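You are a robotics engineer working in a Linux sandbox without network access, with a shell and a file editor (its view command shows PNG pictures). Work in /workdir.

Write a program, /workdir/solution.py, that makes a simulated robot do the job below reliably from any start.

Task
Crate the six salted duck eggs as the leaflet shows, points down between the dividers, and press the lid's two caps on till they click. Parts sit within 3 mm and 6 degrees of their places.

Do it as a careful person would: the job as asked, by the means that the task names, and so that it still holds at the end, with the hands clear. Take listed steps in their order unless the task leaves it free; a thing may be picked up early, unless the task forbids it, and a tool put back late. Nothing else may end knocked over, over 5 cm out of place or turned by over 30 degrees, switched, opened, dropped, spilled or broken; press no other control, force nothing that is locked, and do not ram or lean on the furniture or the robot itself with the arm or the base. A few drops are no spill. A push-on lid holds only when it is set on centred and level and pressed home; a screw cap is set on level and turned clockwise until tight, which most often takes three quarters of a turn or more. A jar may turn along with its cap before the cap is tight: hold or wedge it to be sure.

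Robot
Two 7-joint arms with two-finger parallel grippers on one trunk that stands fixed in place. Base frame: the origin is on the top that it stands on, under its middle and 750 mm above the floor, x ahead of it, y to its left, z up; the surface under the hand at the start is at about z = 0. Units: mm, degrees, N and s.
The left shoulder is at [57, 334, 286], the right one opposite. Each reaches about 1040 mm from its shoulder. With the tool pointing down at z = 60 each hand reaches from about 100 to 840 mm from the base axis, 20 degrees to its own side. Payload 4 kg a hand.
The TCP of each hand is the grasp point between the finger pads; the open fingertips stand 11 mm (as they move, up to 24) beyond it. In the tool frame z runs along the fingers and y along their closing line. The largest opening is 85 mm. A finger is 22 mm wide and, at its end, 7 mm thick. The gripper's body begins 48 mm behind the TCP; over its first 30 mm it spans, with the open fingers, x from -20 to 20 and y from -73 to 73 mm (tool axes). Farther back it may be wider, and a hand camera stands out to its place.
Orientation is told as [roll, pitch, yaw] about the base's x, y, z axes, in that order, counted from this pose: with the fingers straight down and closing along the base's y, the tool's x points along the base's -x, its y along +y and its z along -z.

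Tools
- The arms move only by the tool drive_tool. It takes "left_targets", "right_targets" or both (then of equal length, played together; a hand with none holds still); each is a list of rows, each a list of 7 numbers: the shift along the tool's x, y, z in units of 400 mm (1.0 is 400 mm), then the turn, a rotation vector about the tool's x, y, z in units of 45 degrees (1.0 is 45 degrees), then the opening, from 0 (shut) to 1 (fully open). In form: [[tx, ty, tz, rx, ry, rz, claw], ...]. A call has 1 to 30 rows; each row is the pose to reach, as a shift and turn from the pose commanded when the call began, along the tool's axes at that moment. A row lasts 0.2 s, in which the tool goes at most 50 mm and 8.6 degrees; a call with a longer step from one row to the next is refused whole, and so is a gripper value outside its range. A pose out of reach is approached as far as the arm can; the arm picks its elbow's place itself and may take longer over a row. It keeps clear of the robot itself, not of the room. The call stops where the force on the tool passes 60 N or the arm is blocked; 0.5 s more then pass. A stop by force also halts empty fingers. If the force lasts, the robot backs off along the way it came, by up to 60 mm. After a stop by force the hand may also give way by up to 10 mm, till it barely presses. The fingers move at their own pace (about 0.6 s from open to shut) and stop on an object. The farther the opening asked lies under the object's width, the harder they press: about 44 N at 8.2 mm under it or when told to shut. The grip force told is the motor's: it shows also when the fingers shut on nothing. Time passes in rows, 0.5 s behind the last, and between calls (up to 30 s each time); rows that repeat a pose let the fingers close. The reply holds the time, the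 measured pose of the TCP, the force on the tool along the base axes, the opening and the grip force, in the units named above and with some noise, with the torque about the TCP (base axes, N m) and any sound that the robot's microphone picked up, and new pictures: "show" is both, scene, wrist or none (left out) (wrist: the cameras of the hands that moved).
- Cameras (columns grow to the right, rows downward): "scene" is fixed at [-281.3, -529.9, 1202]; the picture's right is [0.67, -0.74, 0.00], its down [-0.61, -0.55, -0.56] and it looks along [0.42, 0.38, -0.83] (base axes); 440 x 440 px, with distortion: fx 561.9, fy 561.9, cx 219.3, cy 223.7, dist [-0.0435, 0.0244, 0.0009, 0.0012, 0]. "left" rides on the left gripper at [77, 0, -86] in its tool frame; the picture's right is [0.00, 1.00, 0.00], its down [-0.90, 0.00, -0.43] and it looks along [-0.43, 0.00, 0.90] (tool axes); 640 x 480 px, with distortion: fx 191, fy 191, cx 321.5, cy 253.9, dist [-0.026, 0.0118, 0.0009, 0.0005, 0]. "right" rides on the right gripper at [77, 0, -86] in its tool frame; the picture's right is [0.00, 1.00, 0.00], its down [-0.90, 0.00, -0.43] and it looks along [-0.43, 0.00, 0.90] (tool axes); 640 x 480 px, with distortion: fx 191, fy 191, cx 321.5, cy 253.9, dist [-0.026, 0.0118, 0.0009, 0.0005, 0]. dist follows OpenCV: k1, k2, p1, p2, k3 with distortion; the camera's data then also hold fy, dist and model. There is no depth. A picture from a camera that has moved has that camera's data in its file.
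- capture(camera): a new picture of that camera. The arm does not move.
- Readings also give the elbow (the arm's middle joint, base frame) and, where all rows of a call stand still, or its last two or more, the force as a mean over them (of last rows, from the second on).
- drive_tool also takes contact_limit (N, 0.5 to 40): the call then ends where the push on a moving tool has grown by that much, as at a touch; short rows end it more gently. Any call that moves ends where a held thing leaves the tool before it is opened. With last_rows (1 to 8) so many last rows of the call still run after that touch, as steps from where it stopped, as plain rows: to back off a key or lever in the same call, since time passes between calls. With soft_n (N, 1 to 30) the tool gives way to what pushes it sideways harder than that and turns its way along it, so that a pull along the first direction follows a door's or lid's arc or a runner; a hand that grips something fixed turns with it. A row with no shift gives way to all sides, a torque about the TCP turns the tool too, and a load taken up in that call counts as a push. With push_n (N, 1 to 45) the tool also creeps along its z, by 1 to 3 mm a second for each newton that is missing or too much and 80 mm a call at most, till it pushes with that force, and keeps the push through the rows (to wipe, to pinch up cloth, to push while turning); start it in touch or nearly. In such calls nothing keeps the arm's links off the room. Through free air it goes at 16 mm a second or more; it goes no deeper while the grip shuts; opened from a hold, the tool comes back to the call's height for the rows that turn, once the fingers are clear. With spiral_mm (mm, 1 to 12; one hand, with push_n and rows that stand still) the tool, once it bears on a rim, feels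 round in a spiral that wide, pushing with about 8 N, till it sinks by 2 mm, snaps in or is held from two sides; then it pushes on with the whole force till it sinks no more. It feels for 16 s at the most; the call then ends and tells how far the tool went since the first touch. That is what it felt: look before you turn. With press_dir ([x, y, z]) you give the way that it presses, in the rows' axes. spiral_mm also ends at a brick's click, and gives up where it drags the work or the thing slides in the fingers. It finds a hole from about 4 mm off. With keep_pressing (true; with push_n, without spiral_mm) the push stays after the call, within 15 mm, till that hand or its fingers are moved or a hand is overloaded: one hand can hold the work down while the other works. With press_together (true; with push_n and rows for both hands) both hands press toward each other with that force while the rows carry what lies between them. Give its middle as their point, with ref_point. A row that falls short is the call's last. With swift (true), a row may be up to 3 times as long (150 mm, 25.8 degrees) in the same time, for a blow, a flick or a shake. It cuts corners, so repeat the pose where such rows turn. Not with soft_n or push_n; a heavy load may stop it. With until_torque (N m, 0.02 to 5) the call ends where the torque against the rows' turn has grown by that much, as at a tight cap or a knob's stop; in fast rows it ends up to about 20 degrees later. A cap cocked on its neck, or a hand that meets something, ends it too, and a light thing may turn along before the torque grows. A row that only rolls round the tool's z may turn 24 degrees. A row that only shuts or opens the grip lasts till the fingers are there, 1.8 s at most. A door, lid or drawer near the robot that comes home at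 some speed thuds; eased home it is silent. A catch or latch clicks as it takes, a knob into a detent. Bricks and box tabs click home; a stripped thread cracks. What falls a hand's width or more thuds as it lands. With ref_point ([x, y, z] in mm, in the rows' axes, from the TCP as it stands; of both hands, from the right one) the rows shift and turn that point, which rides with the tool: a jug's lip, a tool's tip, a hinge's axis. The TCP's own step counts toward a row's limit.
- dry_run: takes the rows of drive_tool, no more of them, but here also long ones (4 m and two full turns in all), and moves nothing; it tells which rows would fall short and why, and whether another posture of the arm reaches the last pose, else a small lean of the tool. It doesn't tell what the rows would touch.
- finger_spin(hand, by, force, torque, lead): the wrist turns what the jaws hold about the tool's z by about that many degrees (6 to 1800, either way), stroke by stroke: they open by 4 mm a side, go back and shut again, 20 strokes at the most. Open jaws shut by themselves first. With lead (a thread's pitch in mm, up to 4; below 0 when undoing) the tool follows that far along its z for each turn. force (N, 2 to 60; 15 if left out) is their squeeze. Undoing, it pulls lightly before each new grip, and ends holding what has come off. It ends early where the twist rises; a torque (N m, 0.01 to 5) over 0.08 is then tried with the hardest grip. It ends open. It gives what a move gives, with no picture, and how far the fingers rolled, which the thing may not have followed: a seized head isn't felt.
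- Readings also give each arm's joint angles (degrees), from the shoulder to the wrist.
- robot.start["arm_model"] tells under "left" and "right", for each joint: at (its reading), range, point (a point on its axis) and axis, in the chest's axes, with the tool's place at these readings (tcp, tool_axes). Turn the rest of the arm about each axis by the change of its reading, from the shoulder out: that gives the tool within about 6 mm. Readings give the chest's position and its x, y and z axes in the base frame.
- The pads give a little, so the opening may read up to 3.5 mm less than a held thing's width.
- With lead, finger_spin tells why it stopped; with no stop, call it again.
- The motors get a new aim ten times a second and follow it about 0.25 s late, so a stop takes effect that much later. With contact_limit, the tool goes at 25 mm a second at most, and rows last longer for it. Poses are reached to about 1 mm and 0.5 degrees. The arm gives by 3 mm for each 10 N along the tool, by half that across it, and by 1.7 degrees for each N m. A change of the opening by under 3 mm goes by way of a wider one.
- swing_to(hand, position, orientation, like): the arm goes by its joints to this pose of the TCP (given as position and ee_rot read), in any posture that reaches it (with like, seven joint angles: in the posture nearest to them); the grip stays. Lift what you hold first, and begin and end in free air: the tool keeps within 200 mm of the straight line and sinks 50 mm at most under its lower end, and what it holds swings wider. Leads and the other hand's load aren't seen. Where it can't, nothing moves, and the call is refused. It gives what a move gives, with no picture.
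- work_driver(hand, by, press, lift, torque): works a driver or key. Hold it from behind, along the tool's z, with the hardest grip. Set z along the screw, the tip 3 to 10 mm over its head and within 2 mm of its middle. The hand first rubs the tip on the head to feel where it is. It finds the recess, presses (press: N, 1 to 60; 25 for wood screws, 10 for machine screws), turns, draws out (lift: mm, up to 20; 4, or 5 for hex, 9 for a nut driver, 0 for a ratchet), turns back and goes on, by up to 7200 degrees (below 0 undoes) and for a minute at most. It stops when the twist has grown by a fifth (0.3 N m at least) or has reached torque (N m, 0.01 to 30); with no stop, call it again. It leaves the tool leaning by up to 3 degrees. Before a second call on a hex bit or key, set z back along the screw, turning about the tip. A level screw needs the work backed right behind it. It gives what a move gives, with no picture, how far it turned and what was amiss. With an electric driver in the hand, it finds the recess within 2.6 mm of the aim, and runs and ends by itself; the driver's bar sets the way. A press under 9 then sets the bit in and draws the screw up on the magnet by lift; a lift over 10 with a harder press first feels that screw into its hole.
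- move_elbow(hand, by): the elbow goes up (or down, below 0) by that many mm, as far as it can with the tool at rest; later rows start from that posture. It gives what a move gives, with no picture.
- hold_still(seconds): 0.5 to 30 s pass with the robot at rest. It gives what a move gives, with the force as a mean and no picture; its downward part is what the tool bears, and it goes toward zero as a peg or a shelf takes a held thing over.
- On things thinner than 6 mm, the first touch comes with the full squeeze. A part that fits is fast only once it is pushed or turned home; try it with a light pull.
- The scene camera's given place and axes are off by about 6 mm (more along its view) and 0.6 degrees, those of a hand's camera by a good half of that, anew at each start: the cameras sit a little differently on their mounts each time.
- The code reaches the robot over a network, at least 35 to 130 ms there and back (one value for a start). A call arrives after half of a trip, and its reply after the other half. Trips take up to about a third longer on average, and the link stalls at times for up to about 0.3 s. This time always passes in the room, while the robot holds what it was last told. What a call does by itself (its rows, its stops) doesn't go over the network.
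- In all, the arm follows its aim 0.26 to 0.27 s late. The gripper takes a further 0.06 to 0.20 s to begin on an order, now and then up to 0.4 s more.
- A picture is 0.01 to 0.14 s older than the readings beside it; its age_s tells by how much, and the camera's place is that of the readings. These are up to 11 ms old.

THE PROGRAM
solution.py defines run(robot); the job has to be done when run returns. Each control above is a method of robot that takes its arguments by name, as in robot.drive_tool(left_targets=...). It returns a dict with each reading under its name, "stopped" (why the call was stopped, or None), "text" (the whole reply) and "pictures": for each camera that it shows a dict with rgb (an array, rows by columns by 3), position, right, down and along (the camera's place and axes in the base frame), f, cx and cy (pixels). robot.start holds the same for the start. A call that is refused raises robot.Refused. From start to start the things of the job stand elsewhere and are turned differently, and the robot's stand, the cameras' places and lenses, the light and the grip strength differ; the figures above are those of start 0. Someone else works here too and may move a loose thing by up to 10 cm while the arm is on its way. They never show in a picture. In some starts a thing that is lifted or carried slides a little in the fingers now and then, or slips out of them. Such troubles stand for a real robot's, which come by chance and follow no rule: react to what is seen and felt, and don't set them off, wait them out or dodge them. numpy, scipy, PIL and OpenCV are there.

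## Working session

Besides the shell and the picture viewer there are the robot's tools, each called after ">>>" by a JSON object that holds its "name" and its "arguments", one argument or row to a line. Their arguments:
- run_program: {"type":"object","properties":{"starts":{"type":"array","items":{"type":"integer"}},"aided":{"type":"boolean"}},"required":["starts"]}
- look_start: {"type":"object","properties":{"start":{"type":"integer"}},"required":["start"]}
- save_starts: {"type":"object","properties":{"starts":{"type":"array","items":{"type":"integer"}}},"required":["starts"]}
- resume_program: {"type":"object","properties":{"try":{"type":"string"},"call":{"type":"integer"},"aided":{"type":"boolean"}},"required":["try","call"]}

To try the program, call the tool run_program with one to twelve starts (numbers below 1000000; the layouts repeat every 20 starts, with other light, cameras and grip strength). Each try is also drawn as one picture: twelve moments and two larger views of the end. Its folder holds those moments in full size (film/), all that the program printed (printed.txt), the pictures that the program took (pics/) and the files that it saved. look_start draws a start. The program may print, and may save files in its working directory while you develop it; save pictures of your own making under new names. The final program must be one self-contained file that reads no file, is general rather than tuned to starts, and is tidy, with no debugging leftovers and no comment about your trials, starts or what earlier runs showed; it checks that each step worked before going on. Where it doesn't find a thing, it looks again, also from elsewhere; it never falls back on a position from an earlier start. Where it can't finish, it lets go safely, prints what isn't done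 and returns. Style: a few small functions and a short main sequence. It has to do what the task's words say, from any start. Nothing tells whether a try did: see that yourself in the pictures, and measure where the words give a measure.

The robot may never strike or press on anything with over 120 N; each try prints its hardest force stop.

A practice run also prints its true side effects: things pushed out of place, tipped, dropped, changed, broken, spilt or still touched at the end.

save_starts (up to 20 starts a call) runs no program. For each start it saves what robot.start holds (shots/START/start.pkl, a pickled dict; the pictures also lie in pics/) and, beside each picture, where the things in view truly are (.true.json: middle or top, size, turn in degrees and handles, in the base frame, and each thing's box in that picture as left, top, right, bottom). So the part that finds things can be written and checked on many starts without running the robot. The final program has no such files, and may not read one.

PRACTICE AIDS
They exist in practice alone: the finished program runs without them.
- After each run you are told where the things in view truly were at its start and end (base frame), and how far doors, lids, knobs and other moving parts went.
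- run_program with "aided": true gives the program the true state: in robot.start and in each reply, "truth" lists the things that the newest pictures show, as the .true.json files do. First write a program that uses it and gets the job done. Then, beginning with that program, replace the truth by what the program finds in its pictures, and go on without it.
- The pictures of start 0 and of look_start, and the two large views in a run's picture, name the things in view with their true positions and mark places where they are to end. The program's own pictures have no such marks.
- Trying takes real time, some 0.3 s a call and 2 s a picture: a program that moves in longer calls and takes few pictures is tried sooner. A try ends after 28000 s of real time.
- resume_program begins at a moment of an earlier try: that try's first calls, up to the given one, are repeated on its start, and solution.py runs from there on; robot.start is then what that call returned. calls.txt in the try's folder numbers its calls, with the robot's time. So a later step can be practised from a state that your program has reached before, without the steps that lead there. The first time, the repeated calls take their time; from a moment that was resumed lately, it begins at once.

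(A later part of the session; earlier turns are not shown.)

```bash
cd /workdir && for f in dev/B dev/P dev/S dev/L dev/R dev/x_slip.py dev/hooks.py dev/ed.py dev/core.py; do echo "=== $f"; cat $f; done; ls runs | tail -15
```

```text
=== dev/B
#!/bin/bash
cd /workdir; cat src/*.py $* dev/hooks.py > solution.py; python3 -c "import solution"
=== dev/P
#!/usr/bin/env python3
"compact trouble list: P RUNNO [start]"
import sys,re,glob,itertools
for f in sorted(glob.glob(f'/workdir/runs/{int(sys.argv[1]):03d}_start{"".join(sys.argv[2:]) or "*"}/log.txt')):
    out=[]; n=0
    for l in open(f):
        l=l.strip()
        if l[:1].isdigit(): n=l.split()[0]
        if 'left the tool' in l: out.append((n,'SLIP'))
        elif m:=re.search(r'would meet the (\w+)|joint \d at its end|passed its|blocked|REFUSED',l):
            if 'move_' not in l: out.append((n,'<'+m.group(0).replace('would meet the ','')+'>'))
        if 'PRINT' in l and 'packed' not in l: out.append((n,re.sub(r'PRINT |Trying again: |the | is to be| on its way| Not done.*| was| is| it| where','',l)[:60]))
        if 'FINAL' in l: out.append((n,l))
    o=[]
    for k,g in itertools.groupby(out,key=lambda e:e[1]):
        g=list(g); o.append(f'@{g[0][0]} {k}'+(f' x{len(g)}' if len(g)>1 else ''))
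    print(f.split('/')[3][9:]+':','; '.join(o if len(o)<26 else o[:22]+['...']+o[-2:]))
=== dev/S
#!/usr/bin/env python3
"summary of runs: S RUNNO"
import sys,re,glob,numpy as np
for d in sys.argv[1:]:
  for f in sorted(glob.glob(f'/workdir/runs/{int(d):03d}_*/log.txt')):
    L=[l.rstrip() for l in open(f)]; o=f.split('/')[3]
    for h in 'lr':
        J=np.array([eval(re.search(r' j (\[[^]]*\])',l).group(1)) for l in L if re.match(r'\d+ drive '+h,l)][1:] or [[0]*7])
        o+=' | '+' '.join('j%d %d'%(k+1,abs(J[:,k]).max()) for k in (0,3,6))+' sw%d'%sum(bool(re.match(r'\d+ swing '+h,l)) for l in L)
    print(o,'| tilts',' '.join(re.search(r'tilt (\S+)',l).group(1)+('/'+l.split()[-1] if 'true' in l else '') for l in L if 'RESULT egg' in l),'| low',' '.join(l.split()[-1] for l in L if 'lowered' in l))
    last=''
    for l in L:
        s=re.sub(r'F \[[^]]*\]|hand out of reach, approached as far as the arm can|; the commanded pose is now the measured one|\(1 is at the shoulder\)','',l).strip()
        if l[:1].isdigit(): last=l.split()[0]
        if re.search('left the tool|thud|pop|leant|REFUSED|passed its|blocked',l) or ('out of reach' in l and 'move_' not in l): print('  ',s[:230])
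        if 'FINAL' in l: print('  ',s)
        if 'PRINT' in l and 'packed' not in l: print('   @'+last,s[6:100])
=== dev/L
#!/bin/bash
sed -n "/^$2 /,/^$3 /p" /workdir/runs/$1/log.txt | sed -E "${J:-s/ j \[[^]]*\]//}" | sed -E 's/stops so far: [0-9]+, the hardest at [0-9]+ N//; s/; the commanded pose is now the measured one//' | sed -E "s,\{.contact_limit.: ([0-9.]+)\},cl\1,; s,stopped in row,row," | cut -c1-${W:-170} | grep -v -E "capture|INHAND|${X:-zzz}"
=== dev/R
#!/usr/bin/env python3
"R run:call ... : build a solution.py that resumes these moments"
import sys,os,warnings; warnings.simplefilter('ignore'); exec(open('/workdir/dev/core.py').read())
ST={}
for a in sys.argv[1:]:
    run,call=a.split(':'); call=int(call); d=f'/workdir/runs/{run}/'; L=open(d+'log.txt').read().split('\n')
    k=-1; at={}; nests={}
    for i,l in enumerate(L):
        if '=====' in l: k+=1
        m=re.match(r'\s+fit (\d) \[(.*?)\] \[(.*)\] d',l)
        if m:
            F=list(map(float,m.group(3).split()))
            if m.group(1)=='2' and m.group(2).startswith('220 130'): C=F
            if m.group(1)=='1' and k>=0 and abs(F[2]-STEPS[k].rest)<.1 and any("'contact_limit': 4" in x for x in L[i-4:i]): nests.setdefault(STEPS.index(STEPS[k]),[]).append(F)
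        if 'RESULT' in l: at[k]=int(np.argmin([distance(pose(*C)@s,pose(*F)) for s in STEPS[k].seats]))
        if l.startswith(f'{call} '): t=float(l.split()[3]); break
    mounts=[pickle.load(open(sorted(glob.glob(d+f'v*_{h}.pkl'),key=lambda f:int(f.split('/v')[-1].split('_')[0]))[-1],'rb'))['mount'].tolist() for h in ('left','right')]
    ST[t]=dict(k=k,at=[at[j] for j in range(k)],C=C,mounts=mounts,nests=nests)
x=open('/workdir/dev/x_slip.py').read()
open('/tmp/x_res.py','w').write('\nST = %r\n'%ST+x[x.index('_pf ='):]+'''
def run(robot):
    s = ST[min(ST, key=lambda t: abs(t - robot.start["t"]))]; p = Packer(robot); kind = STEPS[s["k"]]
    for h, m in zip(p.hands, s["mounts"]): h.mount = np.array(m); h.opening = h.gap
    p.crate = pose(*s["C"]); p.packed = [(q, q.seats[i]) for q, i in zip(STEPS, s["at"])]; p.astray = [kind]
    p.nests = {STEPS[k]: max((pose(*f) for f in v), key=p.scout(STEPS[k]).reach) for k, v in s["nests"].items()}
    p.worker = min(p.hands, key=lambda h: h.frame[2, 3])
    if kind is CAP: p.crate_kind = SHUT_CRATE
    try:
        for q in STEPS[s["k"]:]:
            if q is kind: p.pack(q)
    except p.errors as t: print("Stopped:", t)
''')
os.system('/workdir/dev/B /tmp/x_res.py')
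=== dev/x_slip.py

# deliberate slips: the first carry of these steps
RNG = np.random.default_rng(); MODE = RNG.random() < 0.5
SLIPS = [3 + int(RNG.integers(5)), 8, 8, 8] if MODE else [10, 11, 11, 11]
if MODE: del STEPS[9:]
_travel = Hand.travel
_pick = Packer.pick
ARM = []
def pick(self, kind, part, grip):
    _pick(self, kind, part, grip)
    if len(self.packed) in SLIPS and kind in STEPS: SLIPS.remove(len(self.packed)); ARM.append((self.worker, kind))
Packer.pick = pick
def travel(hand, *a):
    if not (ARM and ARM[0][0] is hand): return _travel(hand, *a)
    kind = ARM.pop()[1]; robot = hand.robot; rng = np.random.default_rng()
    class R:
        def drive_tool(s, **kw):
            rows = kw[hand.name + "_targets"]; k = min(len(rows), int(rng.integers(3, 8) if kind is EGG else rng.integers(4, 15))); rows = [list(r) for r in (rows + rows[-1:] * 3)[:k + 3]]
            for r in rows[k:]: r[6] = (kind.width + 12) / 85
            hand.read(robot.drive_tool(**{hand.name + "_targets": rows})); hand.robot = robot; hand.aim = hand.frame; hand.opening = kind.width + 12
            raise Trouble("%s dropped at row %d" % (kind.name, k))
    hand.robot = R(); _travel(hand, *a)
Hand.travel = travel
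_pf = Packer.pick_fallen
def pick_fallen(self, kind, f):
    t = min(SPY[0].truth, key=lambda t: norm(f[:3, 3] - t["centre"]) + 999 * (not t["name"].endswith(kind.name)))
    s = "PRINT pf %s %s t%.0f/%d e%.0f" % (kind.name, f[:3, 3].astype(int), tilt(f), t["tilt"], norm(f[:3, 3] - t["centre"]))
    try: _pf(self, kind, f); log(s, "ok>%.0f" % tilt(self.worker.source))
    except Trouble as t: log(s, str(t)[4:30]); raise
Packer.pick_fallen = pick_fallen
=== dev/hooks.py

# ================= dev hooks
import pickle, os, warnings; warnings.simplefilter("ignore")
np.set_printoptions(precision=1, suppress=True, linewidth=200)
class Spy:
    def __init__(s, robot):
        s.r, s.start, s.Refused, s.n = robot, robot.start, robot.Refused, 0
        s.truth = robot.start.get("truth"); s.f = open("log.txt", "w"); s.known = set(); s.note(robot.start, quiet=True)
    def note(s, r, quiet=False):
        if r.get("truth"): r["truth"] = [t for t in r["truth"] if "tilt" in t]
        for t in r.get("truth") or []:
            key = (t["name"], tuple(t["centre"]), t["tilt"], t["yaw"] if "egg" != t["name"][-3:] and "cap" not in t["name"] else 0)
            if key not in s.known:
                new = not quiet and not any(k[0] == key[0] and norm(np.subtract(k[1], key[1])) < 6 for k in s.known)
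                free = all(r[h + "_finger_force"] < 4 or r[h + "_finger_gap"] < 1 or norm(np.subtract(r[h + "_position"], key[1])) > 60 for h in ("left", "right") if h + "_position" in r)
                s.known.add(key); s.log("      TRUE", *key, "MOVED@%d" % s.n if new and free else "")
        if r.get("truth"): s.truth = r["truth"]
    def log(s, *a): print(*a, file=s.f, flush=True)
    def __getattr__(s, name):
        def call(**kw):
            try: r = getattr(s.r, name)(**kw)
            except s.r.Refused as e:
                s.log("REFUSED", name, e); raise
            s.n += 1
            h = kw.get("hand") or kw.get("camera") or ("left" if "left_targets" in kw else "right")
            if name in ("capture", "dry_run"): s.log(s.n, name, h); s.note(r); return r
            extra = [l for l in r["text"].split("\n") if l and not l.startswith(("left_", "right_", "chest", "t:")) and "joints allow" not in l]
            extra = [e.replace("the force on the tool changed by as much as was asked; the commanded pose now lies on the row's line, as far along as the tool got", "TOUCH") for e in extra]
            s.log(s.n, name[:5], h[0], r["t"], {k: (len(v) if k.endswith("targets") else v) for k, v in kw.items() if k not in ("hand", "position", "orientation", "like") and not k.endswith("targets")} or "",
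                  r[h + "_position"], r[h + "_ee_rot"], "F", r[h + "_contact_force"], "g", r[h + "_finger_gap"], r[h + "_finger_force"], "j", [int(a) for a in r[h + "_joint angles"]], *extra)
            s.note(r)
            if r.get("truth") and r[h + "_finger_force"] > 4 and r[h + "_finger_gap"] > 1:
                H = pose(*r[h + "_position"], *r[h + "_ee_rot"])
                t = min((t for t in r["truth"] if "board" not in t["name"] and "crate" not in t["name"]), key=lambda t: norm(carry(H, (0, 0, -25)) - t["centre"]))
                s.log("      INHAND", t["name"], carry(inv(H), t["centre"]), t["tilt"])
            return r
        return call
SPY = []
def log(*a): SPY[0].log("   ", *a)
_look = Hand.look
def look(self):
    v = _look(self)
    p = dict(v.picture); p["rgb"] = cv2.imencode(".png", p["rgb"])[1]
    pickle.dump(dict(picture=p, mount=self.mount, hands=[(h.gap, h.frame) for h in (self, self.other)], truth=SPY[0].truth), open(f"v{SPY[0].n:03d}_{self.name}.pkl", "wb"))
    return v
Hand.look = look
_fit = fit
def fit(views, shape, frame, spread, *a, **k):
    out = _fit(views, shape, frame, spread, *a, **k)
    if not (len(views) == 1 and "camera_spread" in k): log("fit", len(views), np.ptp(shape.corners, axis=0).round().astype(int), numbers(out[0]), "d", numbers(inv(frame) @ out[0]), "score %.2f" % out[1])
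    return out
_print = print
def print(*a, **k):
    if "file" in k or "Trying" not in a[0]: _print(*a, **k)
    if "file" not in k: log("PRINT", *a)
_pack = Packer.pack
def pack(self, kind):
    log("=====", kind.name); _pack(self, kind)
Packer.pack = pack
_lower = Packer.lower
def lower(self, kind):
    hand = self.worker; goal = self.goal; log("held", hand.name, numbers(hand.load)); r = _lower(self, kind)
    log("lowered %s%s%.0f:%.1f" % ("" if r else "!", hand.name[0], tilt(hand.load), (hand.frame @ hand.load - goal)[2, 3])); return r
Packer.lower = lower
_check = Packer.check
def check(self, kind):
    o = _check(self, kind); seat = self.seat; extra = ()
    if SPY[0].truth:
        t = min(SPY[0].truth, key=lambda t: norm((self.crate @ seat)[:3, 3] - t['centre']) + 999 * (not t['name'].endswith(kind.name))); extra = ('true', carry(inv(self.crate @ seat), t['centre']), t['tilt'])
    log('RESULT', kind.name, numbers(o), 'tilt %.1f' % tilt(o), *extra); return o
Packer.check = check
_run = run
def run(robot):
    SPY.append(Spy(robot))
    _run(SPY[0])
    T = SPY[0].truth or []
    for c in (t for t in T if t["name"] == "egg crate"):
        C = pose(*c["centre"][:2], yaw=c["yaw"]); out = []
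        for kind, seat in [(k, s) for k in (LONG, SHORT, EGG, LID, CAP) for s in k.seats]:
            P = (C @ seat)[:3, 3] + (0, 0, 35 * (kind is LID))
            t = min(T, key=lambda t: norm(P - t['centre']) + 999 * (not t['name'].endswith(kind.name))); out.append("%.0f/%d" % (norm(P - t["centre"]), t["tilt"]))
        log("FINAL", *out)
=== dev/ed.py
def sub(f,a,b):
    f={'g':'a_geometry','v':'b_vision','h':'c_hand','j':'d_job'}.get(f,f); f=f if '/' in f else f'/workdir/src/{f}.py'
    s=open(f).read(); assert s.count(a)==1,(f,a,s.count(a)); open(f,'w').write(s.replace(a,b))
=== dev/core.py
import glob,pickle,json,time
for f in sorted(glob.glob('/workdir/src/*.py')): exec(compile(open(f).read(),f,'exec'))
def load(f): return pickle.load(open(sorted(glob.glob(f))[0],'rb'))
def pkview(f,mount=np.eye(4)):
    p=load(f); H=np.eye(4);H[:3,:3]=p['R']@np.diag([-1,1,-1]);H[:3,3]=p['tcp']
    return View(p,mount,[(gripper_shape(p['gap']),H)])
def draw(view,things,Z=1.4,mask=False):
    im=cv2.resize(np.ascontiguousarray(view.picture['rgb'][:,:,::-1]),None,fx=Z,fy=Z,interpolation=cv2.INTER_CUBIC)
    for s,T in things:
        o=s.outline(carry(inv(T),view.camera[:3,3])); P=carry(T,o[:,:3]); ok=view.shows(P,things)
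        for q in view.project(P[ok]): cv2.circle(im,tuple(np.round((q+.5)*Z-.5).astype(int).tolist()),1,(0,255,0),-1)
    if mask:
        g=np.mgrid[-2:2:.02,-1.5:1.5:.02].reshape(2,-1).T; P=carry(view.camera,np.c_[g,np.ones(len(g))]*400)
        for q in view.project(P[~view.shows(P)]): cv2.circle(im,tuple(np.round((q+.5)*Z-.5).astype(int).tolist()),0,(255,0,255),-1)
    return im
def sheet(ims,cols,out='/workdir/pics/a.png'):
    ims=list(ims)
    while len(ims)%cols: ims.append(ims[0]*0)
    cv2.imwrite(out,np.vstack([np.hstack(ims[i:i+cols]) for i in range(0,len(ims),cols)]))
np.set_printoptions(precision=2,suppress=True,linewidth=170)
def view(run,n):
    d=load(f'/workdir/runs/{run if isinstance(run,str) else "%03d_*"%run}/v{n:03d}_*.pkl'); p=dict(d['picture']); p['rgb']=cv2.imdecode(p['rgb'],1)
    v=View(p,d['mount'],[(gripper_shape(g),H) for g,H in d['hands']]); v.truth=d['truth']; v.mount=d['mount']; v.hand=d['hands'][0][1]; return v
K=dict(crate=CRATE,lid=LID,egg=EGG,cap=CAP,long=LONG,short=SHORT,shut=SHUT_CRATE)
CRATE_S, LID_S, EGG_S, CAP_S = crate_shape(), lid_shape(), egg_shape(), cap_shape()
LONG_S, SHORT_S = divider_shape(84.6, (-29, 29), 1), divider_shape(55.6, (0,), -1)
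def crop(view,things,centre,half=(110,80),Z=4):
    im=draw(view,things,Z=Z); c=view.project(np.array(centre,float))
    x0=int(np.clip(c[0]-half[0],0,640-2*half[0])); y0=int(np.clip(c[1]-half[1],0,480-2*half[1]))
    return im[int(y0*Z):int(y0*Z)+int(2*half[1]*Z),int(x0*Z):int(x0*Z)+int(2*half[0]*Z)]
def rectify(v,T,xr,zr,y,S=8,grid=None):
    X,Zz=np.meshgrid(np.arange(xr[0],xr[1],1/S),np.arange(zr[1],zr[0],-1/S))
    im=sample(np.float32(v.picture['rgb']),v.project(carry(T,np.dstack([X,0*X+y,Zz]))))
    im=np.ascontiguousarray(np.uint8(np.clip(im*1.6,0,255))[:,:,::-1])
    for x,z in grid or []: cv2.drawMarker(im,(int((x-xr[0])*S),int((zr[1]-z)*S)),(0,255,0),0,30,1)
    return im
def tposes(truth,name):
    out=[]
    for t in truth:
        if t["name"]==name:
            x,y,z=t["centre"]
            if name in ("egg crate","slatted lid"): z=t["foot_top_z"][0]
            out.append(pose(x,y,z,yaw=t["yaw"]+(90 if name=="short divider" else 0)))
    return out
import re,sys
def rounds(pat='02[678]'):
    R=[]
    for f in sorted(glob.glob(f'/workdir/runs/{pat}_*/log.txt')):
        for l in open(f):
            if m:=re.search(r'ROUND (.*) (\[.*\])',l): R.append((f.split('/')[3],m.group(1),np.array(eval(m.group(2))),[]))
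            elif re.search('capture (left|right)',l): R[-1][3].append(int(l.split()[0]))
    return R
038_start131
039_start100
040_start113
041_start101
041_start102
041_start104
041_start106
041_start107
041_start108
041_start109
041_start110
041_start111
041_start112
041_start115
041_start118
```

```bash
cd /workdir && dev/P 41 104; dev/P 41 110; dev/P 41 111; dev/P 41 112; dev/P 41 108; dev/P 41 118; cat dev/cr.py dev/pv.py
```

```text
104: @374 cap dropped at row 11; @428 pf cap [ 255 -150   11] t90/87 e1 cap not ex; @428 cap not expected; @445 pf cap [ 255 -150   11] t90/87 e1 cap not ex; @445 cap not expected; @462 pf cap [ 255 -150   11] t90/87 e1 cap not ex; @462 cap not expected; @480 pf cap [ 255 -150   11] t90/87 e1 cap not ex; @480 cap not expected; @497 pf cap [ 255 -150   10] t90/87 e1 cap not ex; @497 cap not expected; @514 pf cap [ 255 -150   11] t90/87 e1 cap not ex; @514 cap not expected; @532 pf cap [ 255 -150   11] t90/87 e1 cap not ex; @532 cap not expected; @549 pf cap [ 255 -150   11] t90/87 e1 cap not ex; @549 cap not expected; @566 pf cap [ 255 -150   11] t90/87 e1 cap not ex; @566 cap not expected; @577 pf cap [ 255 -150   11] t90/87 e1 cap not ex; @577 cap not expected; @595 pf cap [ 255 -150   11] t90/87 e1 cap not ex; ...; @612 Stopped: cap not expected.; @613 FINAL 0/0 1/0 1/0 0/1 1/2 1/1 1/2 1/2 0/2 1/0 1/0 119/87
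110: @356 cap dropped at row 11; @410 pf cap [456 -75  11] t90/87 e0 ok>25; @431 cap dropped at row 14; @452 pf cap [ 120 -144   11] t180/180 e2 ok>115; @469 pf cap [ 244 -426   19] t90/87 e0 cap not ex; @469 cap not expected; @485 pf cap [ 244 -426   18] t90/87 e1 ok>90; @502 pf cap [ 249 -420   18] t90/87 e1 cap not ex; @502 cap not expected; @515 pf cap [ 249 -420   19] t90/87 e1 cap not ex; @515 cap not expected; @528 pf cap [ 249 -420   19] t90/87 e1 cap not ex; @528 cap not expected; @542 pf cap [ 249 -421   19] t90/87 e1 cap not ex; @542 cap not expected; @555 pf cap [ 249 -420   19] t90/87 e1 cap not ex; @555 cap not expected; @566 pf cap [ 249 -420   19] t90/87 e1 cap not ex; @566 cap not expected; @580 pf cap [ 249 -420   19] t90/87 e1 cap not ex; @580 cap not expected; @593 pf cap [ 249 -421   19] t90/87 e1 cap not ex; ...; @643 Stopped: cap not expected.; @645 FINAL 1/0 1/0 1/0 0/2 0/1 0/2 1/1 1/0 0/0 0/0 196/0 1/0
111: @35 SLIP; @36 long divider not in fingers; @355 cap dropped at row 8; @370 fingers met something by cap; @383 cap not expected x9; @503 Stopped: cap not expected.; @504 FINAL 0/0 1/0 1/0 1/1 1/1 1/2 1/3 1/3 1/1 1/0 264/0 98/0
112: @144 egg dropped at row 6; @428 pf egg [323  94  21] t77/76 e0 ok>77; @449 pf egg [450 176  40] t83/81 e1 ok>48; @470 pf egg [450 172  40] t67/69 e1 ok>2; @493 egg dropped at row 7; @519 pf egg [209  26  20] t91/76 e2 ok>36; @540 pf egg [450 172  40] t20/20 e1 ok>0; @562 egg dropped at row 4; @588 pf egg [367 171  40] t102/98 e1 ok>47; @610 pf egg [450 172  41] t62/64 e1 ok>0; @633 egg dropped at row 5; @661 egg not expected; @697 no egg seen x7; @957 Stopped: no egg seen.; @958 FINAL 0/0 0/0 1/0 1/0 58/0 1/0 1/0 1/0 1/1 356/0 385/0 443/0
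108: @190 egg dropped at row 5; @376 egg not expected x2; @426 <robot>; @441 egg not expected; @457 <robot>; @472 egg not expected; @487 <robot>; @502 egg not expected; @517 <robot>; @532 egg not expected; @547 <robot>; @565 no egg seen; @601 egg not expected x2; @654 <robot>; @669 egg not expected; @684 <robot>; @699 egg not expected; @734 Stopped: egg not expected.; @735 FINAL 0/0 0/0 1/1 58/1 1/1 1/1 0/2 1/2 0/1 332/0 495/0 322/0
118: @263 egg dropped at row 6; @344 pf egg [383  30  22] t94/92 e1 ok>94; @365 pf egg [432 229  40] t83/86 e1 ok>18; @387 pf egg [432 223  40] t19/20 e0 ok>0; @409 egg dropped at row 6; @438 pf egg [388 123  22] t90/91 e1 ok>90; @459 pf egg [433 225  40] t90/87 e1 ok>25; @481 egg dropped at row 5; @504 pf egg [396 200  30] t60/62 e0 ok>0; @526 egg dropped at row 4; @561 egg not expected; @576 <robot> x2; @593 egg not expected; @608 <robot>; @623 egg not expected x2; @673 <robot>; @688 egg not expected x4; @828 Stopped: egg not expected.; @829 FINAL 0/0 1/0 1/0 59/1 1/1 1/0 1/2 0/0 1/2 352/0 510/0 327/0
exec(open('/workdir/dev/core.py').read())
run=sys.argv[1]; c=eval(sys.argv[2]); h=int(sys.argv[3])
sheet([crop(view(run,int(n)),[],c,(h,h),150/h) for n in sys.argv[4:]],min(5,len(sys.argv)-4),'/tmp/pv.png')
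import sys,pickle,cv2,numpy as np,glob
ims=[]
for a in sys.argv[2:]:
    r,n=a.split(':') if ':' in a else (sys.argv[1],a); f=glob.glob(f'/workdir/runs/{r}/v{int(n):03d}_*.pkl')[0]
    im=cv2.imdecode(pickle.load(open(f,'rb'))['picture']['rgb'],1)[:,:,::-1]
    ims.append(cv2.resize(im,None,fx=1.2,fy=1.2,interpolation=cv2.INTER_CUBIC))
while len(ims)%2: ims.append(ims[0]*0)
cv2.imwrite('/tmp/pv.png',np.vstack([np.hstack(ims[i:i+2]) for i in range(0,len(ims),2)]))
```

```bash
cd /workdir && sed -n '/^424 /,/^429 /p' runs/041_start104/log.txt | sed -E 's/ j \[[^]]*\]//' | cut -c1-170 | tail -20; echo; sed -n '/^498 /,/^503 /p' runs/041_start110/log.txt | sed -E 's/ j \[[^]]*\]//' | cut -c1-170 | tail -14; echo;  X='220 130' dev/L 041_start111 355 384 | grep -v 'fit 3' | tail -60
```

```text
    fit 3 [23 23 18] [ 254.  -150.    11.7 -167.7   90.     0. ] d [-0.1 -0.2 -0.  -0.7  0.   0. ] score 0.72
    fit 3 [23 23 18] [ 253.9 -150.1   11.6 -167.1   90.     0. ] d [ 0.2  0.2  0.1  0.5  0.  -0. ] score 0.72
    fit 3 [23 23 18] [ 254.  -150.    11.7 -167.7   90.     0. ] d [-3.4 -1.3 -0.7 12.3  0.  -0. ] score 0.72
    fit 3 [23 23 18] [ 253.9 -150.1   11.6 -166.8   90.     0. ] d [ 0.1  0.2  0.   0.9  0.  -0. ] score 0.72
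    fit 3 [23 23 18] [ 254.  -149.9   11.7 -167.3   90.     0. ] d [-0.1 -0.2 -0.  -0.5  0.   0. ] score 0.72
    fit 3 [23 23 18] [ 254.  -150.    11.6 -167.6   90.     0. ] d [ 0.1  0.   0.  -0.3  0.   0. ] score 0.72
    fit 3 [23 23 18] [ 253.9 -150.1   11.6 -167.2   90.     0. ] d [-0.   0.2 -0.   0.4  0.  -0. ] score 0.73
    fit 3 [23 23 18] [ 254.6 -151.1   12.7  104.3   90.     0. ] d [ -4.4   0.8  -1.  -30.7   0.    0. ] score 0.62
    fit 3 [23 23 18] [ 254.6 -151.    12.6  104.4   90.     0. ] d [ 0.1 -0.  -0.1  0.1  0.  -0. ] score 0.62
    fit 3 [23 23 18] [ 254.5 -150.9   12.7  104.4   90.     0. ] d [-0.1 -0.1 -0.  -0.   0.   0. ] score 0.62
    fit 3 [23 23 18] [ 254.4 -151.    12.7  104.6   90.     0. ] d [ 0.  -0.   0.   0.2  0.  -0. ] score 0.63
    fit 3 [23 23 18] [ 254.4 -151.    12.7  104.5   90.     0. ] d [-0.  -0.  -0.  -0.1  0.   0. ] score 0.63
    fit 3 [23 23 18] [ 255.3 -150.3   11.5   13.    90.     0. ] d [ 0. -0. -0.  0.  0. -0.] score 0.76
426 drive r 743.1  [256.7, -147.0, 160.2] [-0.1, -9.9, -103.3] F [-0.2, -0.6, -0.3] g 42.7 0.1
427 drive r 746.9 {'contact_limit': 6} [256.1, -146.9, 82.2] [-0.1, -10.0, -103.1] F [0.5, 0.0, -0.4] g 42.7 0.0
428 capture right
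    fit 1 [23 23 18] [ 254.8 -150.2   11.5  166.4  -90.     0. ] d [ 0.  -0.  -0.6 -0.5  0.  -0. ] score 0.31
    PRINT pf cap [ 255 -150   11] t90/87 e1 cap is not where it was ex
    PRINT Trying again: the cap is not where it was expected
429 drive r 750.8  [299.8, -290.4, 230.3] [-0.3, -12.1, -180.0] F [-0.7, 0.2, -0.3] g 42.7 0.0

498 drive r 983.2  [255.0, -424.0, 159.6] [0.1, -20.2, 151.2] F [-0.4, -0.3, -0.8] g 43.6 0.0
499 drive r 986.9 {'contact_limit': 6} [256.2, -423.3, 89.3] [0.1, -20.2, 151.4] F [-0.1, 1.1, 1.2] g 43.6 0.1
500 capture right
    fit 1 [23 23 18] [ 248.9 -420.8   19.  -117.9  -90.     0. ] d [ 0.  -0.6 -0.4  0.8  0.   0. ] score 0.50
501 drive r 990.0 {'contact_limit': 4} [255.6, -425.0, 38.6] [-0.4, -20.0, 152.1] F [0.6, -0.2, -0.7] g 36.5 0.0
502 capture right
    fit 1 [23 23 18] [ 248.4 -420.7   19.  -117.5  -90.     0. ] d [-0.  -0.5 -0.1  0.4  0.   0. ] score 0.44
    PRINT pf cap [ 249 -420   18] t90/87 e1 cap is not where it was ex
    PRINT Trying again: the cap is not where it was expected
503 drive r 992.6  [299.3, -289.0, 230.6] [0.0, -12.1, -180.0] F [-0.3, 0.0, 0.1] g 36.5 0.0

355 drive l 645.7  [237.2, -5.8, 157.4] [0.2, 0.1, 124.6] F [0.5, -0.7, 0.0] g 35.7 0.1 heard: thud
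      TRUE post cap (235.0, -104.0, 18.0) 0 0 MOVED@355
    PRINT Trying again: cap dropped at row 8
356 drive r 649.0  [384.0, -328.9, 200.3] [0.2, 0.1, 179.9] F [0.1, -0.4, -0.5] g 19.3 0.1
357 swing r 650.9  [380.5, -329.5, 200.1] [0.0, 0.1, 179.9] F [-0.2, 0.1, -0.7] g 19.3 0.1
358 drive l 654.1  [379.8, 329.7, 203.7] [-0.1, 0.0, -179.9] F [0.1, -0.1, 0.5] g 35.7 0.0
359 drive r 655.6  [298.7, -289.5, 229.3] [0.2, -12.0, -179.8] F [0.4, 0.0, -0.5] g 19.3 0.0
    fit 1 [23 23 18] [ 289.  -314.7   12.4    0.     0.    63.4] d [ 0.9 -1.2  3.4  0.   0.   0. ] score 0.84
    fit 1 [23 23 18] [ 230.2  -97.1    9.2    0.     0.  -180. ] d [-0.2  2.1  0.2  0.   0.   0. ] score 0.95
    fit 1 [23 23 18] [ 290.8 -314.3   17.6    0.     0.    45. ] d [ 1.1 -0.1 -0.4  0.   0.   0. ] score 0.85
    fit 1 [23 23 18] [ 233.7 -101.3   15.5    0.     0.    26.6] d [-1.8 -0.5 -2.5  0.   0.  -0. ] score 0.94
    fit 1 [23 23 18] [ 292.8 -313.8   23.5    0.     0.    90. ] d [ 1.2  2.2 -3.5  0.   0.   0. ] score 0.83
    fit 1 [23 23 18] [ 237.5 -105.9   22.6    0.     0.  -180. ] d [ 2.5 -1.6 -4.4  0.   0.   0. ] score 0.87
361 drive r 659.1  [250.2, -113.9, 150.1] [-0.1, -0.1, 143.9] F [0.0, 0.7, -0.9] g 84.9 0.0
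363 drive r 662.3  [244.8, -76.8, 149.4] [-0.2, -0.3, -126.1] F [-0.1, 0.5, 0.6] g 84.9 0.0
365 drive r 665.6  [210.5, -83.2, 150.6] [0.1, -0.2, -35.8] F [0.3, 0.6, -0.6] g 84.9 0.2
367 drive r 675.3  [235.2, -104.9, 160.6] [0.0, -0.1, -135.2] F [-0.9, -0.4, 0.4] g 43.4 0.1
368 drive r 678.9 cl6 [234.8, -103.3, 87.0] [-0.1, -0.1, -135.3] F [-1.3, 0.1, 0.7] g 43.4 0.0
    fit 1 [23 23 18] [ 235.5 -103.4   18.     0.     0.  -135.1] d [-0.8 -0.3  0.   0.   0.  -0. ] score 0.81
370 drive r 681.5 cl4 [236.1, -103.4, 52.8] [-0.3, -0.1, -135.2] F [0.2, -1.4, 1.0] g 36.3 0.1 row 10 (right hand): TOUCH
      TRUE salted duck egg (206.0, -7.0, 43.0) 3 0 
      TRUE salted duck egg (207.0, 51.0, 43.0) 2 0 
      TRUE slatted lid (236.0, 51.0, 76.0) 0 -91.0 
    PRINT Trying again: the fingers met something by the cap
371 drive r 685.0  [299.4, -290.0, 230.3] [-0.1, -11.7, -179.7] F [-0.2, 0.6, 0.5] g 36.3 0.0
    fit 1 [23 23 18] [ 290.7 -315.4   11.6    0.     0.   135. ] d [-0.8 -0.2  2.6  0.   0.   0. ] score 0.86
    fit 1 [23 23 18] [232.3 -97.5   8.3   0.    0.   45. ] d [-1.9 -1.6 -0.7  0.   0.  -0. ] score 0.95
    fit 1 [23 23 18] [ 292.5 -315.    17.1    0.     0.    90. ] d [ 0.  -0.  -0.9  0.   0.  -0. ] score 0.87
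    fit 1 [23 23 18] [ 235.4 -101.3   14.1    0.     0.  -180. ] d [-0.4  1.3 -3.9  0.   0.   0. ] score 0.94
    fit 1 [23 23 18] [ 294.3 -314.6   22.6    0.     0.    45. ] d [-0.2  0.8 -4.4  0.   0.  -0. ] score 0.86
    fit 1 [23 23 18] [ 239.4 -106.1   21.5    0.     0.    45. ] d [ 0.5  1.4 -5.5  0.   0.   0. ] score 0.86
    fit 1 [23 23 18] [ 240.  -106.8   22.6    0.     0.   116.6] d [ 1.7  1.9 -4.4  0.   0.  -0. ] score 0.85
373 drive r 688.9  [253.3, -110.8, 152.4] [0.0, -0.1, 143.4] F [-0.4, -0.6, 0.7] g 84.9 0.2
375 drive r 692.7  [247.8, -77.4, 149.2] [0.1, 0.0, -126.5] F [-0.2, 0.3, 0.4] g 84.9 0.1
377 drive r 695.9  [211.9, -84.2, 149.5] [0.2, 0.0, -36.2] F [-1.0, -0.2, 0.3] g 84.9 0.2
379 drive r 704.1  [234.1, -103.6, 159.1] [-0.3, -0.1, -90.5] F [0.6, -1.6, -0.3] g 43.2 0.1
380 drive r 707.6 cl6 [234.8, -104.9, 85.7] [-0.3, -0.1, -91.0] F [0.8, -0.2, 0.3] g 43.2 0.0
    fit 1 [23 23 18] [ 234.9 -103.5   18.     0.     0.   -90.7] d [-0.3 -0.2  0.   0.   0.  -0. ] score 0.69
382 drive r 710.5 cl4 [235.4, -103.6, 36.1] [-0.1, 0.1, -91.0] F [0.0, -0.1, -0.5] g 36.1 0.1
    fit 1 [23 23 18] [ 238.3 -103.1   18.     0.     0.   -90.7] d [-0.4  3.3  0.   0.   0.  -0. ] score 0.16
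    PRINT Trying again: the cap is not where it was expected
384 drive r 715.4  [299.8, -289.4, 228.3] [0.0, -12.0, -179.9] F [-0.3, 0.6, -0.1] g 36.1 0.0
```

```bash
cd /workdir && python3 dev/pv.py 041_start111 369 383 041_start104:428 041_start110:502; sed -n '/^384 /,/^504 /p' runs/041_start111/log.txt | grep -B2 'PRINT' | grep -v capture | cut -c1-130 | head -30
```

```text
    fit 1 [23 23 18] [ 234.5 -103.6   18.     0.     0.   -84.4] d [ 0.1 -0.8  0.   0.   0.  -0. ] score 0.13
    PRINT Trying again: the cap is not where it was expected
--
    fit 1 [23 23 18] [ 237.4 -103.4   18.     0.     0.   -90.6] d [-0.3  2.1  0.   0.   0.   0. ] score 0.22
    PRINT Trying again: the cap is not where it was expected
--
    fit 1 [23 23 18] [ 235.1 -103.6   18.     0.     0.   -79.6] d [-0.1  0.   0.   0.   0.  -0. ] score 0.27
    PRINT Trying again: the cap is not where it was expected
--
    fit 1 [23 23 18] [ 236.4 -103.6   18.     0.     0.   -89.6] d [-0.   0.8  0.   0.   0.   0. ] score 0.05
    PRINT Trying again: the cap is not where it was expected
--
    fit 1 [23 23 18] [ 235.3 -103.6   18.     0.     0.   -77.6] d [0.2 0.2 0.  0.  0.  0. ] score 0.22
    PRINT Trying again: the cap is not where it was expected
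--
    fit 1 [23 23 18] [ 235.4 -104.5   18.     0.     0.   -89.8] d [ 0.7  0.3  0.   0.   0.  -0. ] score 0.09
    PRINT Trying again: the cap is not where it was expected
--
    fit 1 [23 23 18] [ 234.1 -103.    18.     0.     0.   -86.7] d [-0.7 -0.9  0.   0.   0.  -0. ] score 0.09
    PRINT Trying again: the cap is not where it was expected
--
    fit 1 [23 23 18] [ 235.1 -103.7   18.     0.     0.   -83.9] d [ 0.2 -0.1  0.   0.   0.  -0. ] score 0.09
    PRINT Trying again: the cap is not where it was expected
--
    fit 1 [23 23 18] [ 235.1 -103.8   18.     0.     0.   -82.5] d [ 0.3  0.1  0.   0.   0.  -0. ] score 0.15
    PRINT Stopped: the cap is not where it was expected. Not done: cap, cap
```

View /tmp/pv.png

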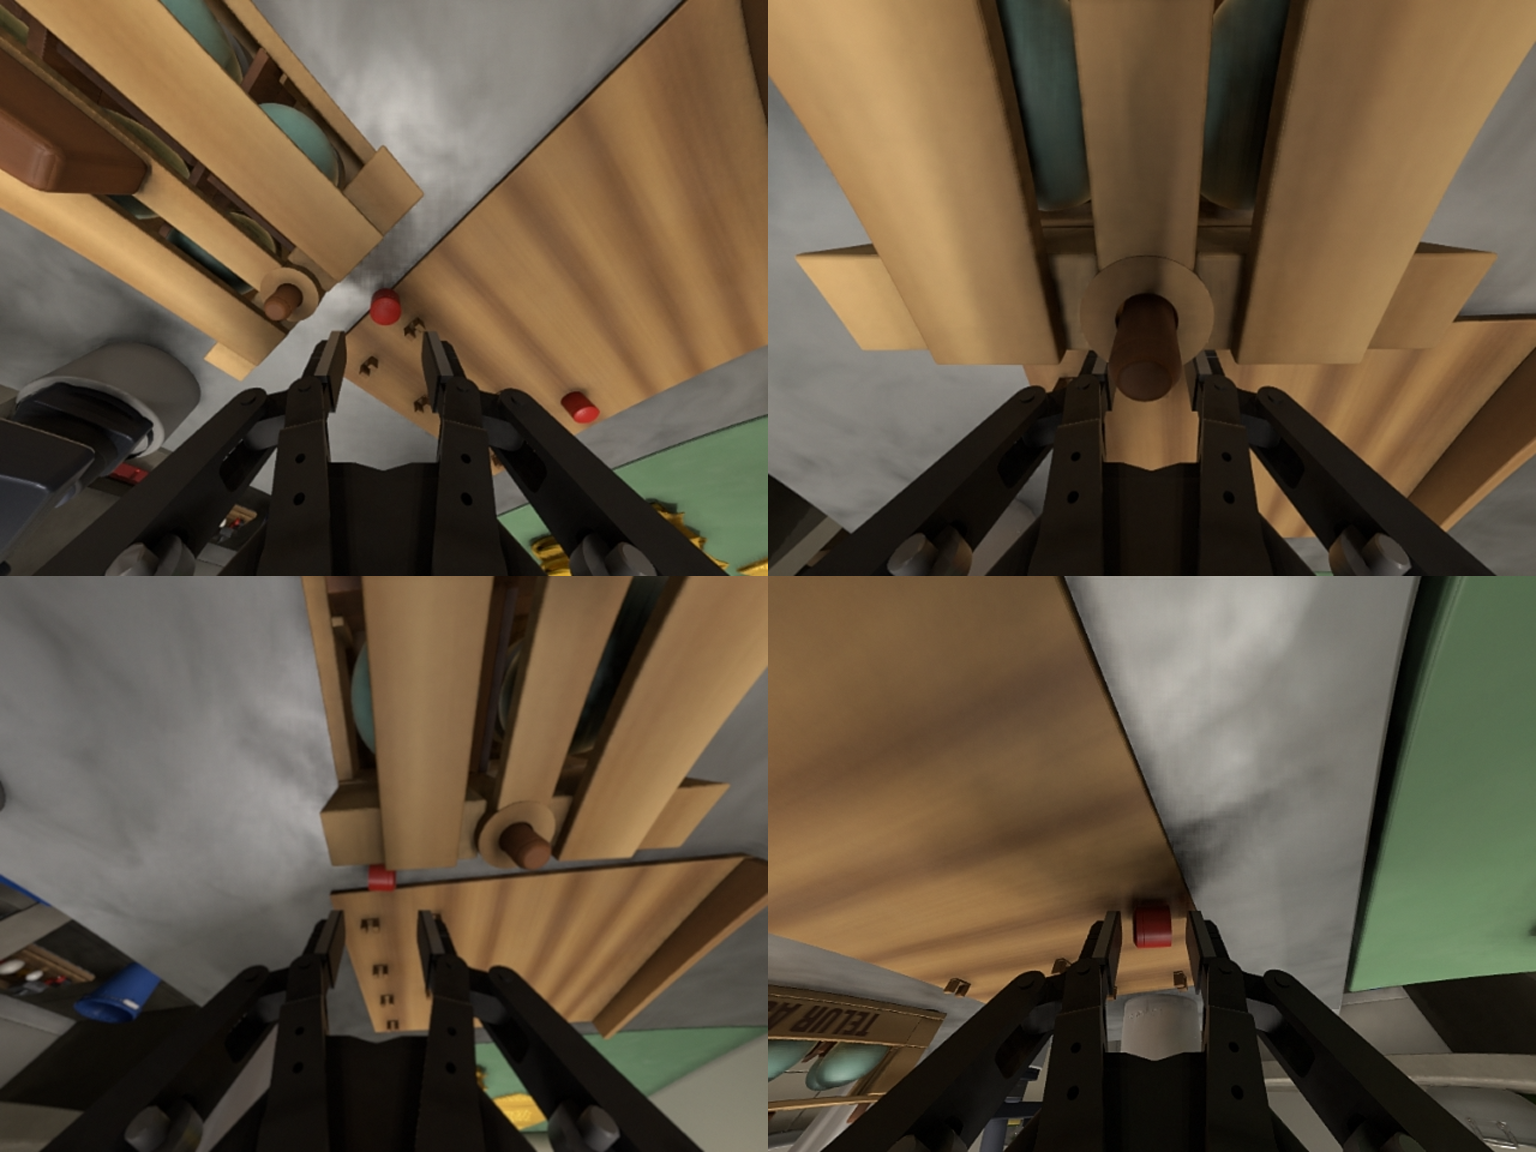

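```bash
cd /workdir && X='fit 3|220 130' W=150 dev/L 041_start112 633 700 | grep -v 'TRUE.* 4[34]\.0' | cut -c1-140 | head -70
```

```text
633 drive l 1297.7  [345.7, 81.6, 175.1] [-0.2, 0.0, 121.7] F [0.0, 0.4, 0.1] g 57.1 0.0 heard: thud
      TRUE salted duck egg (359.0, 77.0, 24.0) 101 0 MOVED@633
    PRINT Trying again: egg dropped at row 5
634 drive l 1300.5  [299.6, 40.7, 230.8] [-0.1, -12.4, 179.9] F [0.0, 0.5, -0.1] g 57.1 0.1
      TRUE salted duck egg (368.0, 75.0, 22.0) 91 0 MOVED@634
636 drive r 1302.1  [367.2, -350.8, 199.2] [-0.2, 0.1, 179.9] F [0.6, 1.3, 0.3] g 9.9 0.0
637 drive l 1307.8  [298.0, -36.7, 150.0] [-0.1, 0.1, 28.9] F [0.4, 0.5, 0.5] g 85.0 0.1
639 drive l 1311.6  [257.4, -24.9, 150.2] [0.3, 0.1, 119.3] F [0.6, 0.4, 0.8] g 85.0 0.0
641 drive l 1314.9  [246.8, -64.5, 150.3] [0.0, -0.2, -150.7] F [0.7, 0.2, -0.2] g 85.0 0.2
    fit 1 [45 45 62] [262.3 -22.1  40.    0.    0.  135. ] d [ 0.5 -0.2  0.   0.   0.  -0. ] score 0.54
    fit 1 [45 45 62] [284.8 -79.   40.    0.    0.   90. ] d [ 1.   0.2  0.   0.   0.  -0. ] score 0.59
    fit 1 [45 45 62] [ 229.  -100.4   40.     0.     0.    45. ] d [-1.   0.4  0.   0.   0.  -0. ] score 0.57
    fit 1 [45 45 62] [317.7  -0.8  40.    0.    0.   90. ] d [-0.8  2.3  0.   0.   0.  -0. ] score 0.51
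    fit 1 [45 45 62] [317.5  -0.7  40.    0.    0.  116.6] d [-1.7  3.7  0.   0.   0.   0. ] score 0.50
    fit 1 [45 45 62] [339.8 -57.3  40.    0.    0.  116.6] d [1.4 2.3 0.  0.  0.  0. ] score 0.52
    fit 1 [45 45 62] [338.8 -56.8  40.    0.    0.    0. ] d [-1.2 -1.8  0.   0.   0.   0. ] score 0.55
    fit 1 [45 45 62] [261.  -21.8  40.    0.    0.   90. ] d [-1.8 -1.   0.   0.   0.   0. ] score 0.52
    fit 1 [45 45 62] [283.  -78.3  40.    0.    0.   45. ] d [-2.   0.8  0.   0.   0.  -0. ] score 0.61
    fit 1 [45 45 62] [316.4   0.1  40.    0.    0.   45. ] d [-2.5 -1.   0.   0.   0.   0. ] score 0.56
    fit 1 [45 45 62] [227.8 -99.7  40.    0.    0.   90. ] d [ 0.3 -2.8  0.   0.   0.   0. ] score 0.52
    fit 1 [45 45 62] [227.7 -99.7  40.    0.    0.  135. ] d [ 0.  -0.4  0.   0.   0.   0. ] score 0.53
    fit 1 [45 45 62] [259.4 -23.7  40.    0.    0.  135. ] d [ 1.3 -0.5  0.   0.   0.   0. ] score 0.61
    fit 1 [45 45 62] [315.8  -1.7  40.    0.    0.   45. ] d [ 1.1  0.   0.   0.   0.  -0. ] score 0.54
    fit 1 [45 45 62] [338.  -58.7  40.    0.    0.  180. ] d [-0.5 -1.3  0.   0.   0.  -0. ] score 0.57
    fit 1 [45 45 62] [280.1 -83.1  40.    0.    0.  135. ] d [-2.3  2.2  0.   0.   0.   0. ] score 0.56
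    fit 1 [45 45 62] [ 227.1 -100.9   40.     0.     0.    45. ] d [4.4 1.4 0.  0.  0.  0. ] score 0.51
643 drive l 1319.7  [298.7, 291.4, 229.8] [0.1, -12.3, 179.8] F [-0.9, 0.3, 0.3] g 85.0 0.1
    fit 1 [45 45 62] [ 273.1 -119.9   28.8    0.     0.   161.6] d [ 0.2 -2.7 -2.2  0.   0.   0. ] score 0.36
    fit 1 [45 45 62] [251.7 -45.3  29.5   0.    0.  161.6] d [ -0.2 -13.   -1.5   0.    0.    0. ] score 0.51
645 drive r 1322.0  [380.6, -330.1, 199.9] [-0.1, 0.0, 179.9] F [0.2, 0.2, -0.2] g 9.9 0.0
646 drive l 1323.3  [371.1, 289.5, 228.9] [-0.1, 0.1, 179.8] F [0.2, 0.2, 0.4] g 85.0 0.0
    fit 1 [45 45 62] [366.9  81.1  28.4   0.    0.   18.4] d [ 0.6  3.6 -2.6  0.   0.   0. ] score 0.49
    fit 1 [45 45 62] [368.9  87.7  36.    0.    0.   14.1] d [-2.8  3.5 -4.   0.   0.   0. ] score 0.46
648 drive l 1329.2  [351.0, 60.6, 149.9] [0.2, 0.1, 50.7] F [-1.1, 0.2, -0.9] g 85.0 0.1
650 drive l 1333.0  [386.1, 65.3, 150.6] [0.2, 0.0, 141.4] F [0.2, 0.1, -0.5] g 85.0 0.1
652 drive l 1336.4  [383.1, 101.0, 150.2] [0.1, -0.1, -129.1] F [-0.3, -0.1, -0.6] g 85.0 0.1
654 drive l 1343.7  [299.5, 290.2, 229.5] [0.1, -11.7, 179.9] F [-0.1, 0.3, -0.2] g 85.0 0.0
655 swing l 1346.8  [299.9, 290.4, 230.0] [0.2, -12.1, 179.9] F [-0.5, -0.2, 0.0] g 85.0 0.0
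    fit 1 [45 45 62] [274.8 -99.9  40.    0.    0.  135. ] d [ 3.7 -3.4  0.   0.   0.   0. ] score 0.32
657 drive l 1348.5  [369.8, 289.7, 229.9] [-0.3, -0.3, 180.0] F [1.0, -0.4, -0.4] g 85.0 0.1
    fit 1 [45 45 62] [369.4  91.   40.    0.    0.   18.5] d [1.3 5.8 0.  0.  0.  0. ] score 0.45
659 drive l 1351.4  [370.6, 89.7, 158.7] [-0.3, -0.1, 138.7] F [0.5, -0.5, -0.3] g 65.2 0.1
660 drive l 1354.2 cl6 [369.8, 91.6, 107.7] [-0.3, -0.1, 138.7] F [-0.1, -0.1, 0.4] g 65.2 0.0
    fit 1 [45 45 62] [380.   82.8  40.    0.    0.  138.5] d [-13.4  -0.9   0.    0.    0.    0. ] score 0.19
    PRINT Trying again: the egg is not where it was expected
662 drive l 1357.0  [299.5, 39.8, 230.3] [-0.2, -11.9, 179.9] F [0.3, 0.3, -0.7] g 65.2 0.0
664 drive r 1358.7  [367.5, -349.9, 200.7] [-0.2, 0.1, 179.9] F [0.5, 0.2, 0.1] g 9.9 0.0
665 drive l 1364.2  [298.9, -35.4, 150.4] [0.0, -0.1, 29.0] F [-1.0, -0.4, 0.3] g 85.3 0.0
667 drive l 1368.0  [257.8, -24.0, 149.8] [0.1, 0.0, 119.2] F [-0.4, -0.7, 0.3] g 85.3 0.1
669 drive l 1371.5  [245.8, -65.0, 149.6] [-0.1, 0.0, -151.0] F [0.0, 0.4, 0.1] g 85.3 0.1
    fit 1 [45 45 62] [284.9 -79.2  40.    0.    0.   90. ] d [0.8 0.1 0.  0.  0.  0. ] score 0.58
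    fit 1 [45 45 62] [ 262.5  -22.1   40.     0.     0.  -180. ] d [ 2.5 -0.4  0.   0.   0.   0. ] score 0.59
    fit 1 [45 45 62] [ 228.5 -100.4   40.     0.     0.    45. ] d [-1.3  0.8  0.   0.   0.   0. ] score 0.54
    fit 1 [45 45 62] [317.7  -0.5  40.    0.    0.  116.6] d [-1.7  3.4  0.   0.   0.   0. ] score 0.54
    fit 1 [45 45 62] [339.8 -57.4  40.    0.    0.   45. ] d [-1.9  2.   0.   0.   0.   0. ] score 0.55
    fit 1 [45 45 62] [282.6 -78.1  40.    0.    0.   45. ] d [-0.4 -0.5  0.   0.   0.  -0. ] score 0.58
    fit 1 [45 45 62] [227.2 -99.6  40.    0.    0.  116.6] d [-0.7 -2.1  0.   0.   0.   0. ] score 0.52
    fit 1 [45 45 62] [338.7 -56.6  40.    0.    0.   90. ] d [-1.6  1.3  0.   0.   0.  -0. ] score 0.51
    fit 1 [45 45 62] [260.4 -21.4  40.    0.    0.   26.6] d [-0.3 -1.5  0.   0.   0.  -0. ] score 0.49
    fit 1 [45 45 62] [316.2   0.1  40.    0.    0.   45. ] d [-2.6 -0.8  0.   0.   0.  -0. ] score 0.51
    fit 1 [45 45 62] [260.1 -23.2  40.    0.    0.   63.4] d [1.6 0.7 0.  0.  0.  0. ] score 0.61
    fit 1 [45 45 62] [316.2  -1.8  40.    0.    0.   45. ] d [ 1.3 -0.3  0.   0.   0.  -0. ] score 0.52
    fit 1 [45 45 62] [338.6 -59.8  40.    0.    0.   45. ] d [ 0.9 -0.6  0.   0.   0.   0. ] score 0.52
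    fit 1 [45 45 62] [280.5 -83.   40.    0.    0.  135. ] d [-0.7  3.6  0.   0.   0.  -0. ] score 0.60
    fit 1 [45 45 62] [ 227.8 -100.7   40.     0.     0.   135. ] d [-0.6 -3.2  0.   0.   0.   0. ] score 0.51
671 drive l 1376.2  [298.7, 290.8, 229.6] [0.5, -12.1, -179.8] F [0.5, 0.4, -0.4] g 85.3 0.0
    fit 1 [45 45 62] [ 274.3 -118.3   29.5    0.     0.   161.6] d [-1.1 -2.2 -1.5  0.   0.  -0. ] score 0.38
    fit 1 [45 45 62] [251.9 -45.1  29.5   0.    0.  135. ] d [  7.4 -10.1  -1.5   0.    0.   -0. ] score 0.55
    fit 1 [45 45 62] [363.4  81.6  28.4   0.    0.   18.5] d [-0.2  4.4 -2.6  0.   0.   0. ] score 0.37
    fit 1 [45 45 62] [275.1 -99.3  40.1   0.    0.  135. ] d [ 4.  -4.2  0.1  0.   0.   0. ] score 0.33
```

```bash
cd /workdir && python3 dev/cr.py 041_start112 368,75,22 60 649 651 653; sed -n '/^653 /,/^654 /p' runs/041_start112/log.txt | grep 'fit 3' | awk 'NR%5==0 || NR==51' | cut -c1-130
```

```text
    fit 3 [45 45 62] [369.5  78.7  29.9   5.9 -10.   18.9] d [-0.2  0.  -0.1  0.1 -0.2 -0. ] score 0.35
    fit 3 [45 45 62] [ 369.1   78.2   35.4 -178.    -6.6   19.8] d [-0.   0.1 -0.  -0.4  0.3  0.1] score 0.37
    fit 3 [45 45 62] [366.5  74.5  30.  -13.6  67.   37.8] d [-0.   0.   0.  -0.4  0.2 -0.1] score 0.46
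    fit 3 [45 45 62] [366.6  74.4  30.   -7.8  67.1  43.9] d [ 0.  -0.1 -0.1  0.4 -0.7 -0.1] score 0.47
    fit 3 [45 45 62] [ 365.4   77.    24.9 -110.6   81.4  -45.4] d [-0.2  0.   0.   0.1 -0.9 -0.1] score 0.39
    fit 3 [45 45 62] [ 368.1   80.6   24.2 -148.4   51.9  -40.4] d [-0.6  0.2 -1.   1.3 -0.3  0.1] score 0.26
    fit 3 [45 45 62] [367.9  74.6  20.8  40.8  85.4 -95.7] d [ 0.1  0.1 -0.  -0.5  0.4  0.1] score 0.45
    fit 3 [45 45 62] [ 367.9   74.6   20.9  -34.7   85.8 -171.5] d [-0.1  0.  -0.1 -0.1 -0.   0.1] score 0.46
    fit 3 [45 45 62] [367.9  74.6  20.9  80.6  67.1 -55.4] d [-0.1 -0.  -0.1 -0.2 -0.2  0.1] score 0.46
    fit 3 [45 45 62] [ 359.9   79.5   30.2 -156.4   86.5  174. ] d [-0.1 -0.2 -0.   0.1  0.1 -0. ] score 0.30
    fit 3 [45 45 62] [366.6  74.4  30.   -7.8  67.1  43.9] d [ 0.  0.  0. -0.  0.  0.] score 0.48
```

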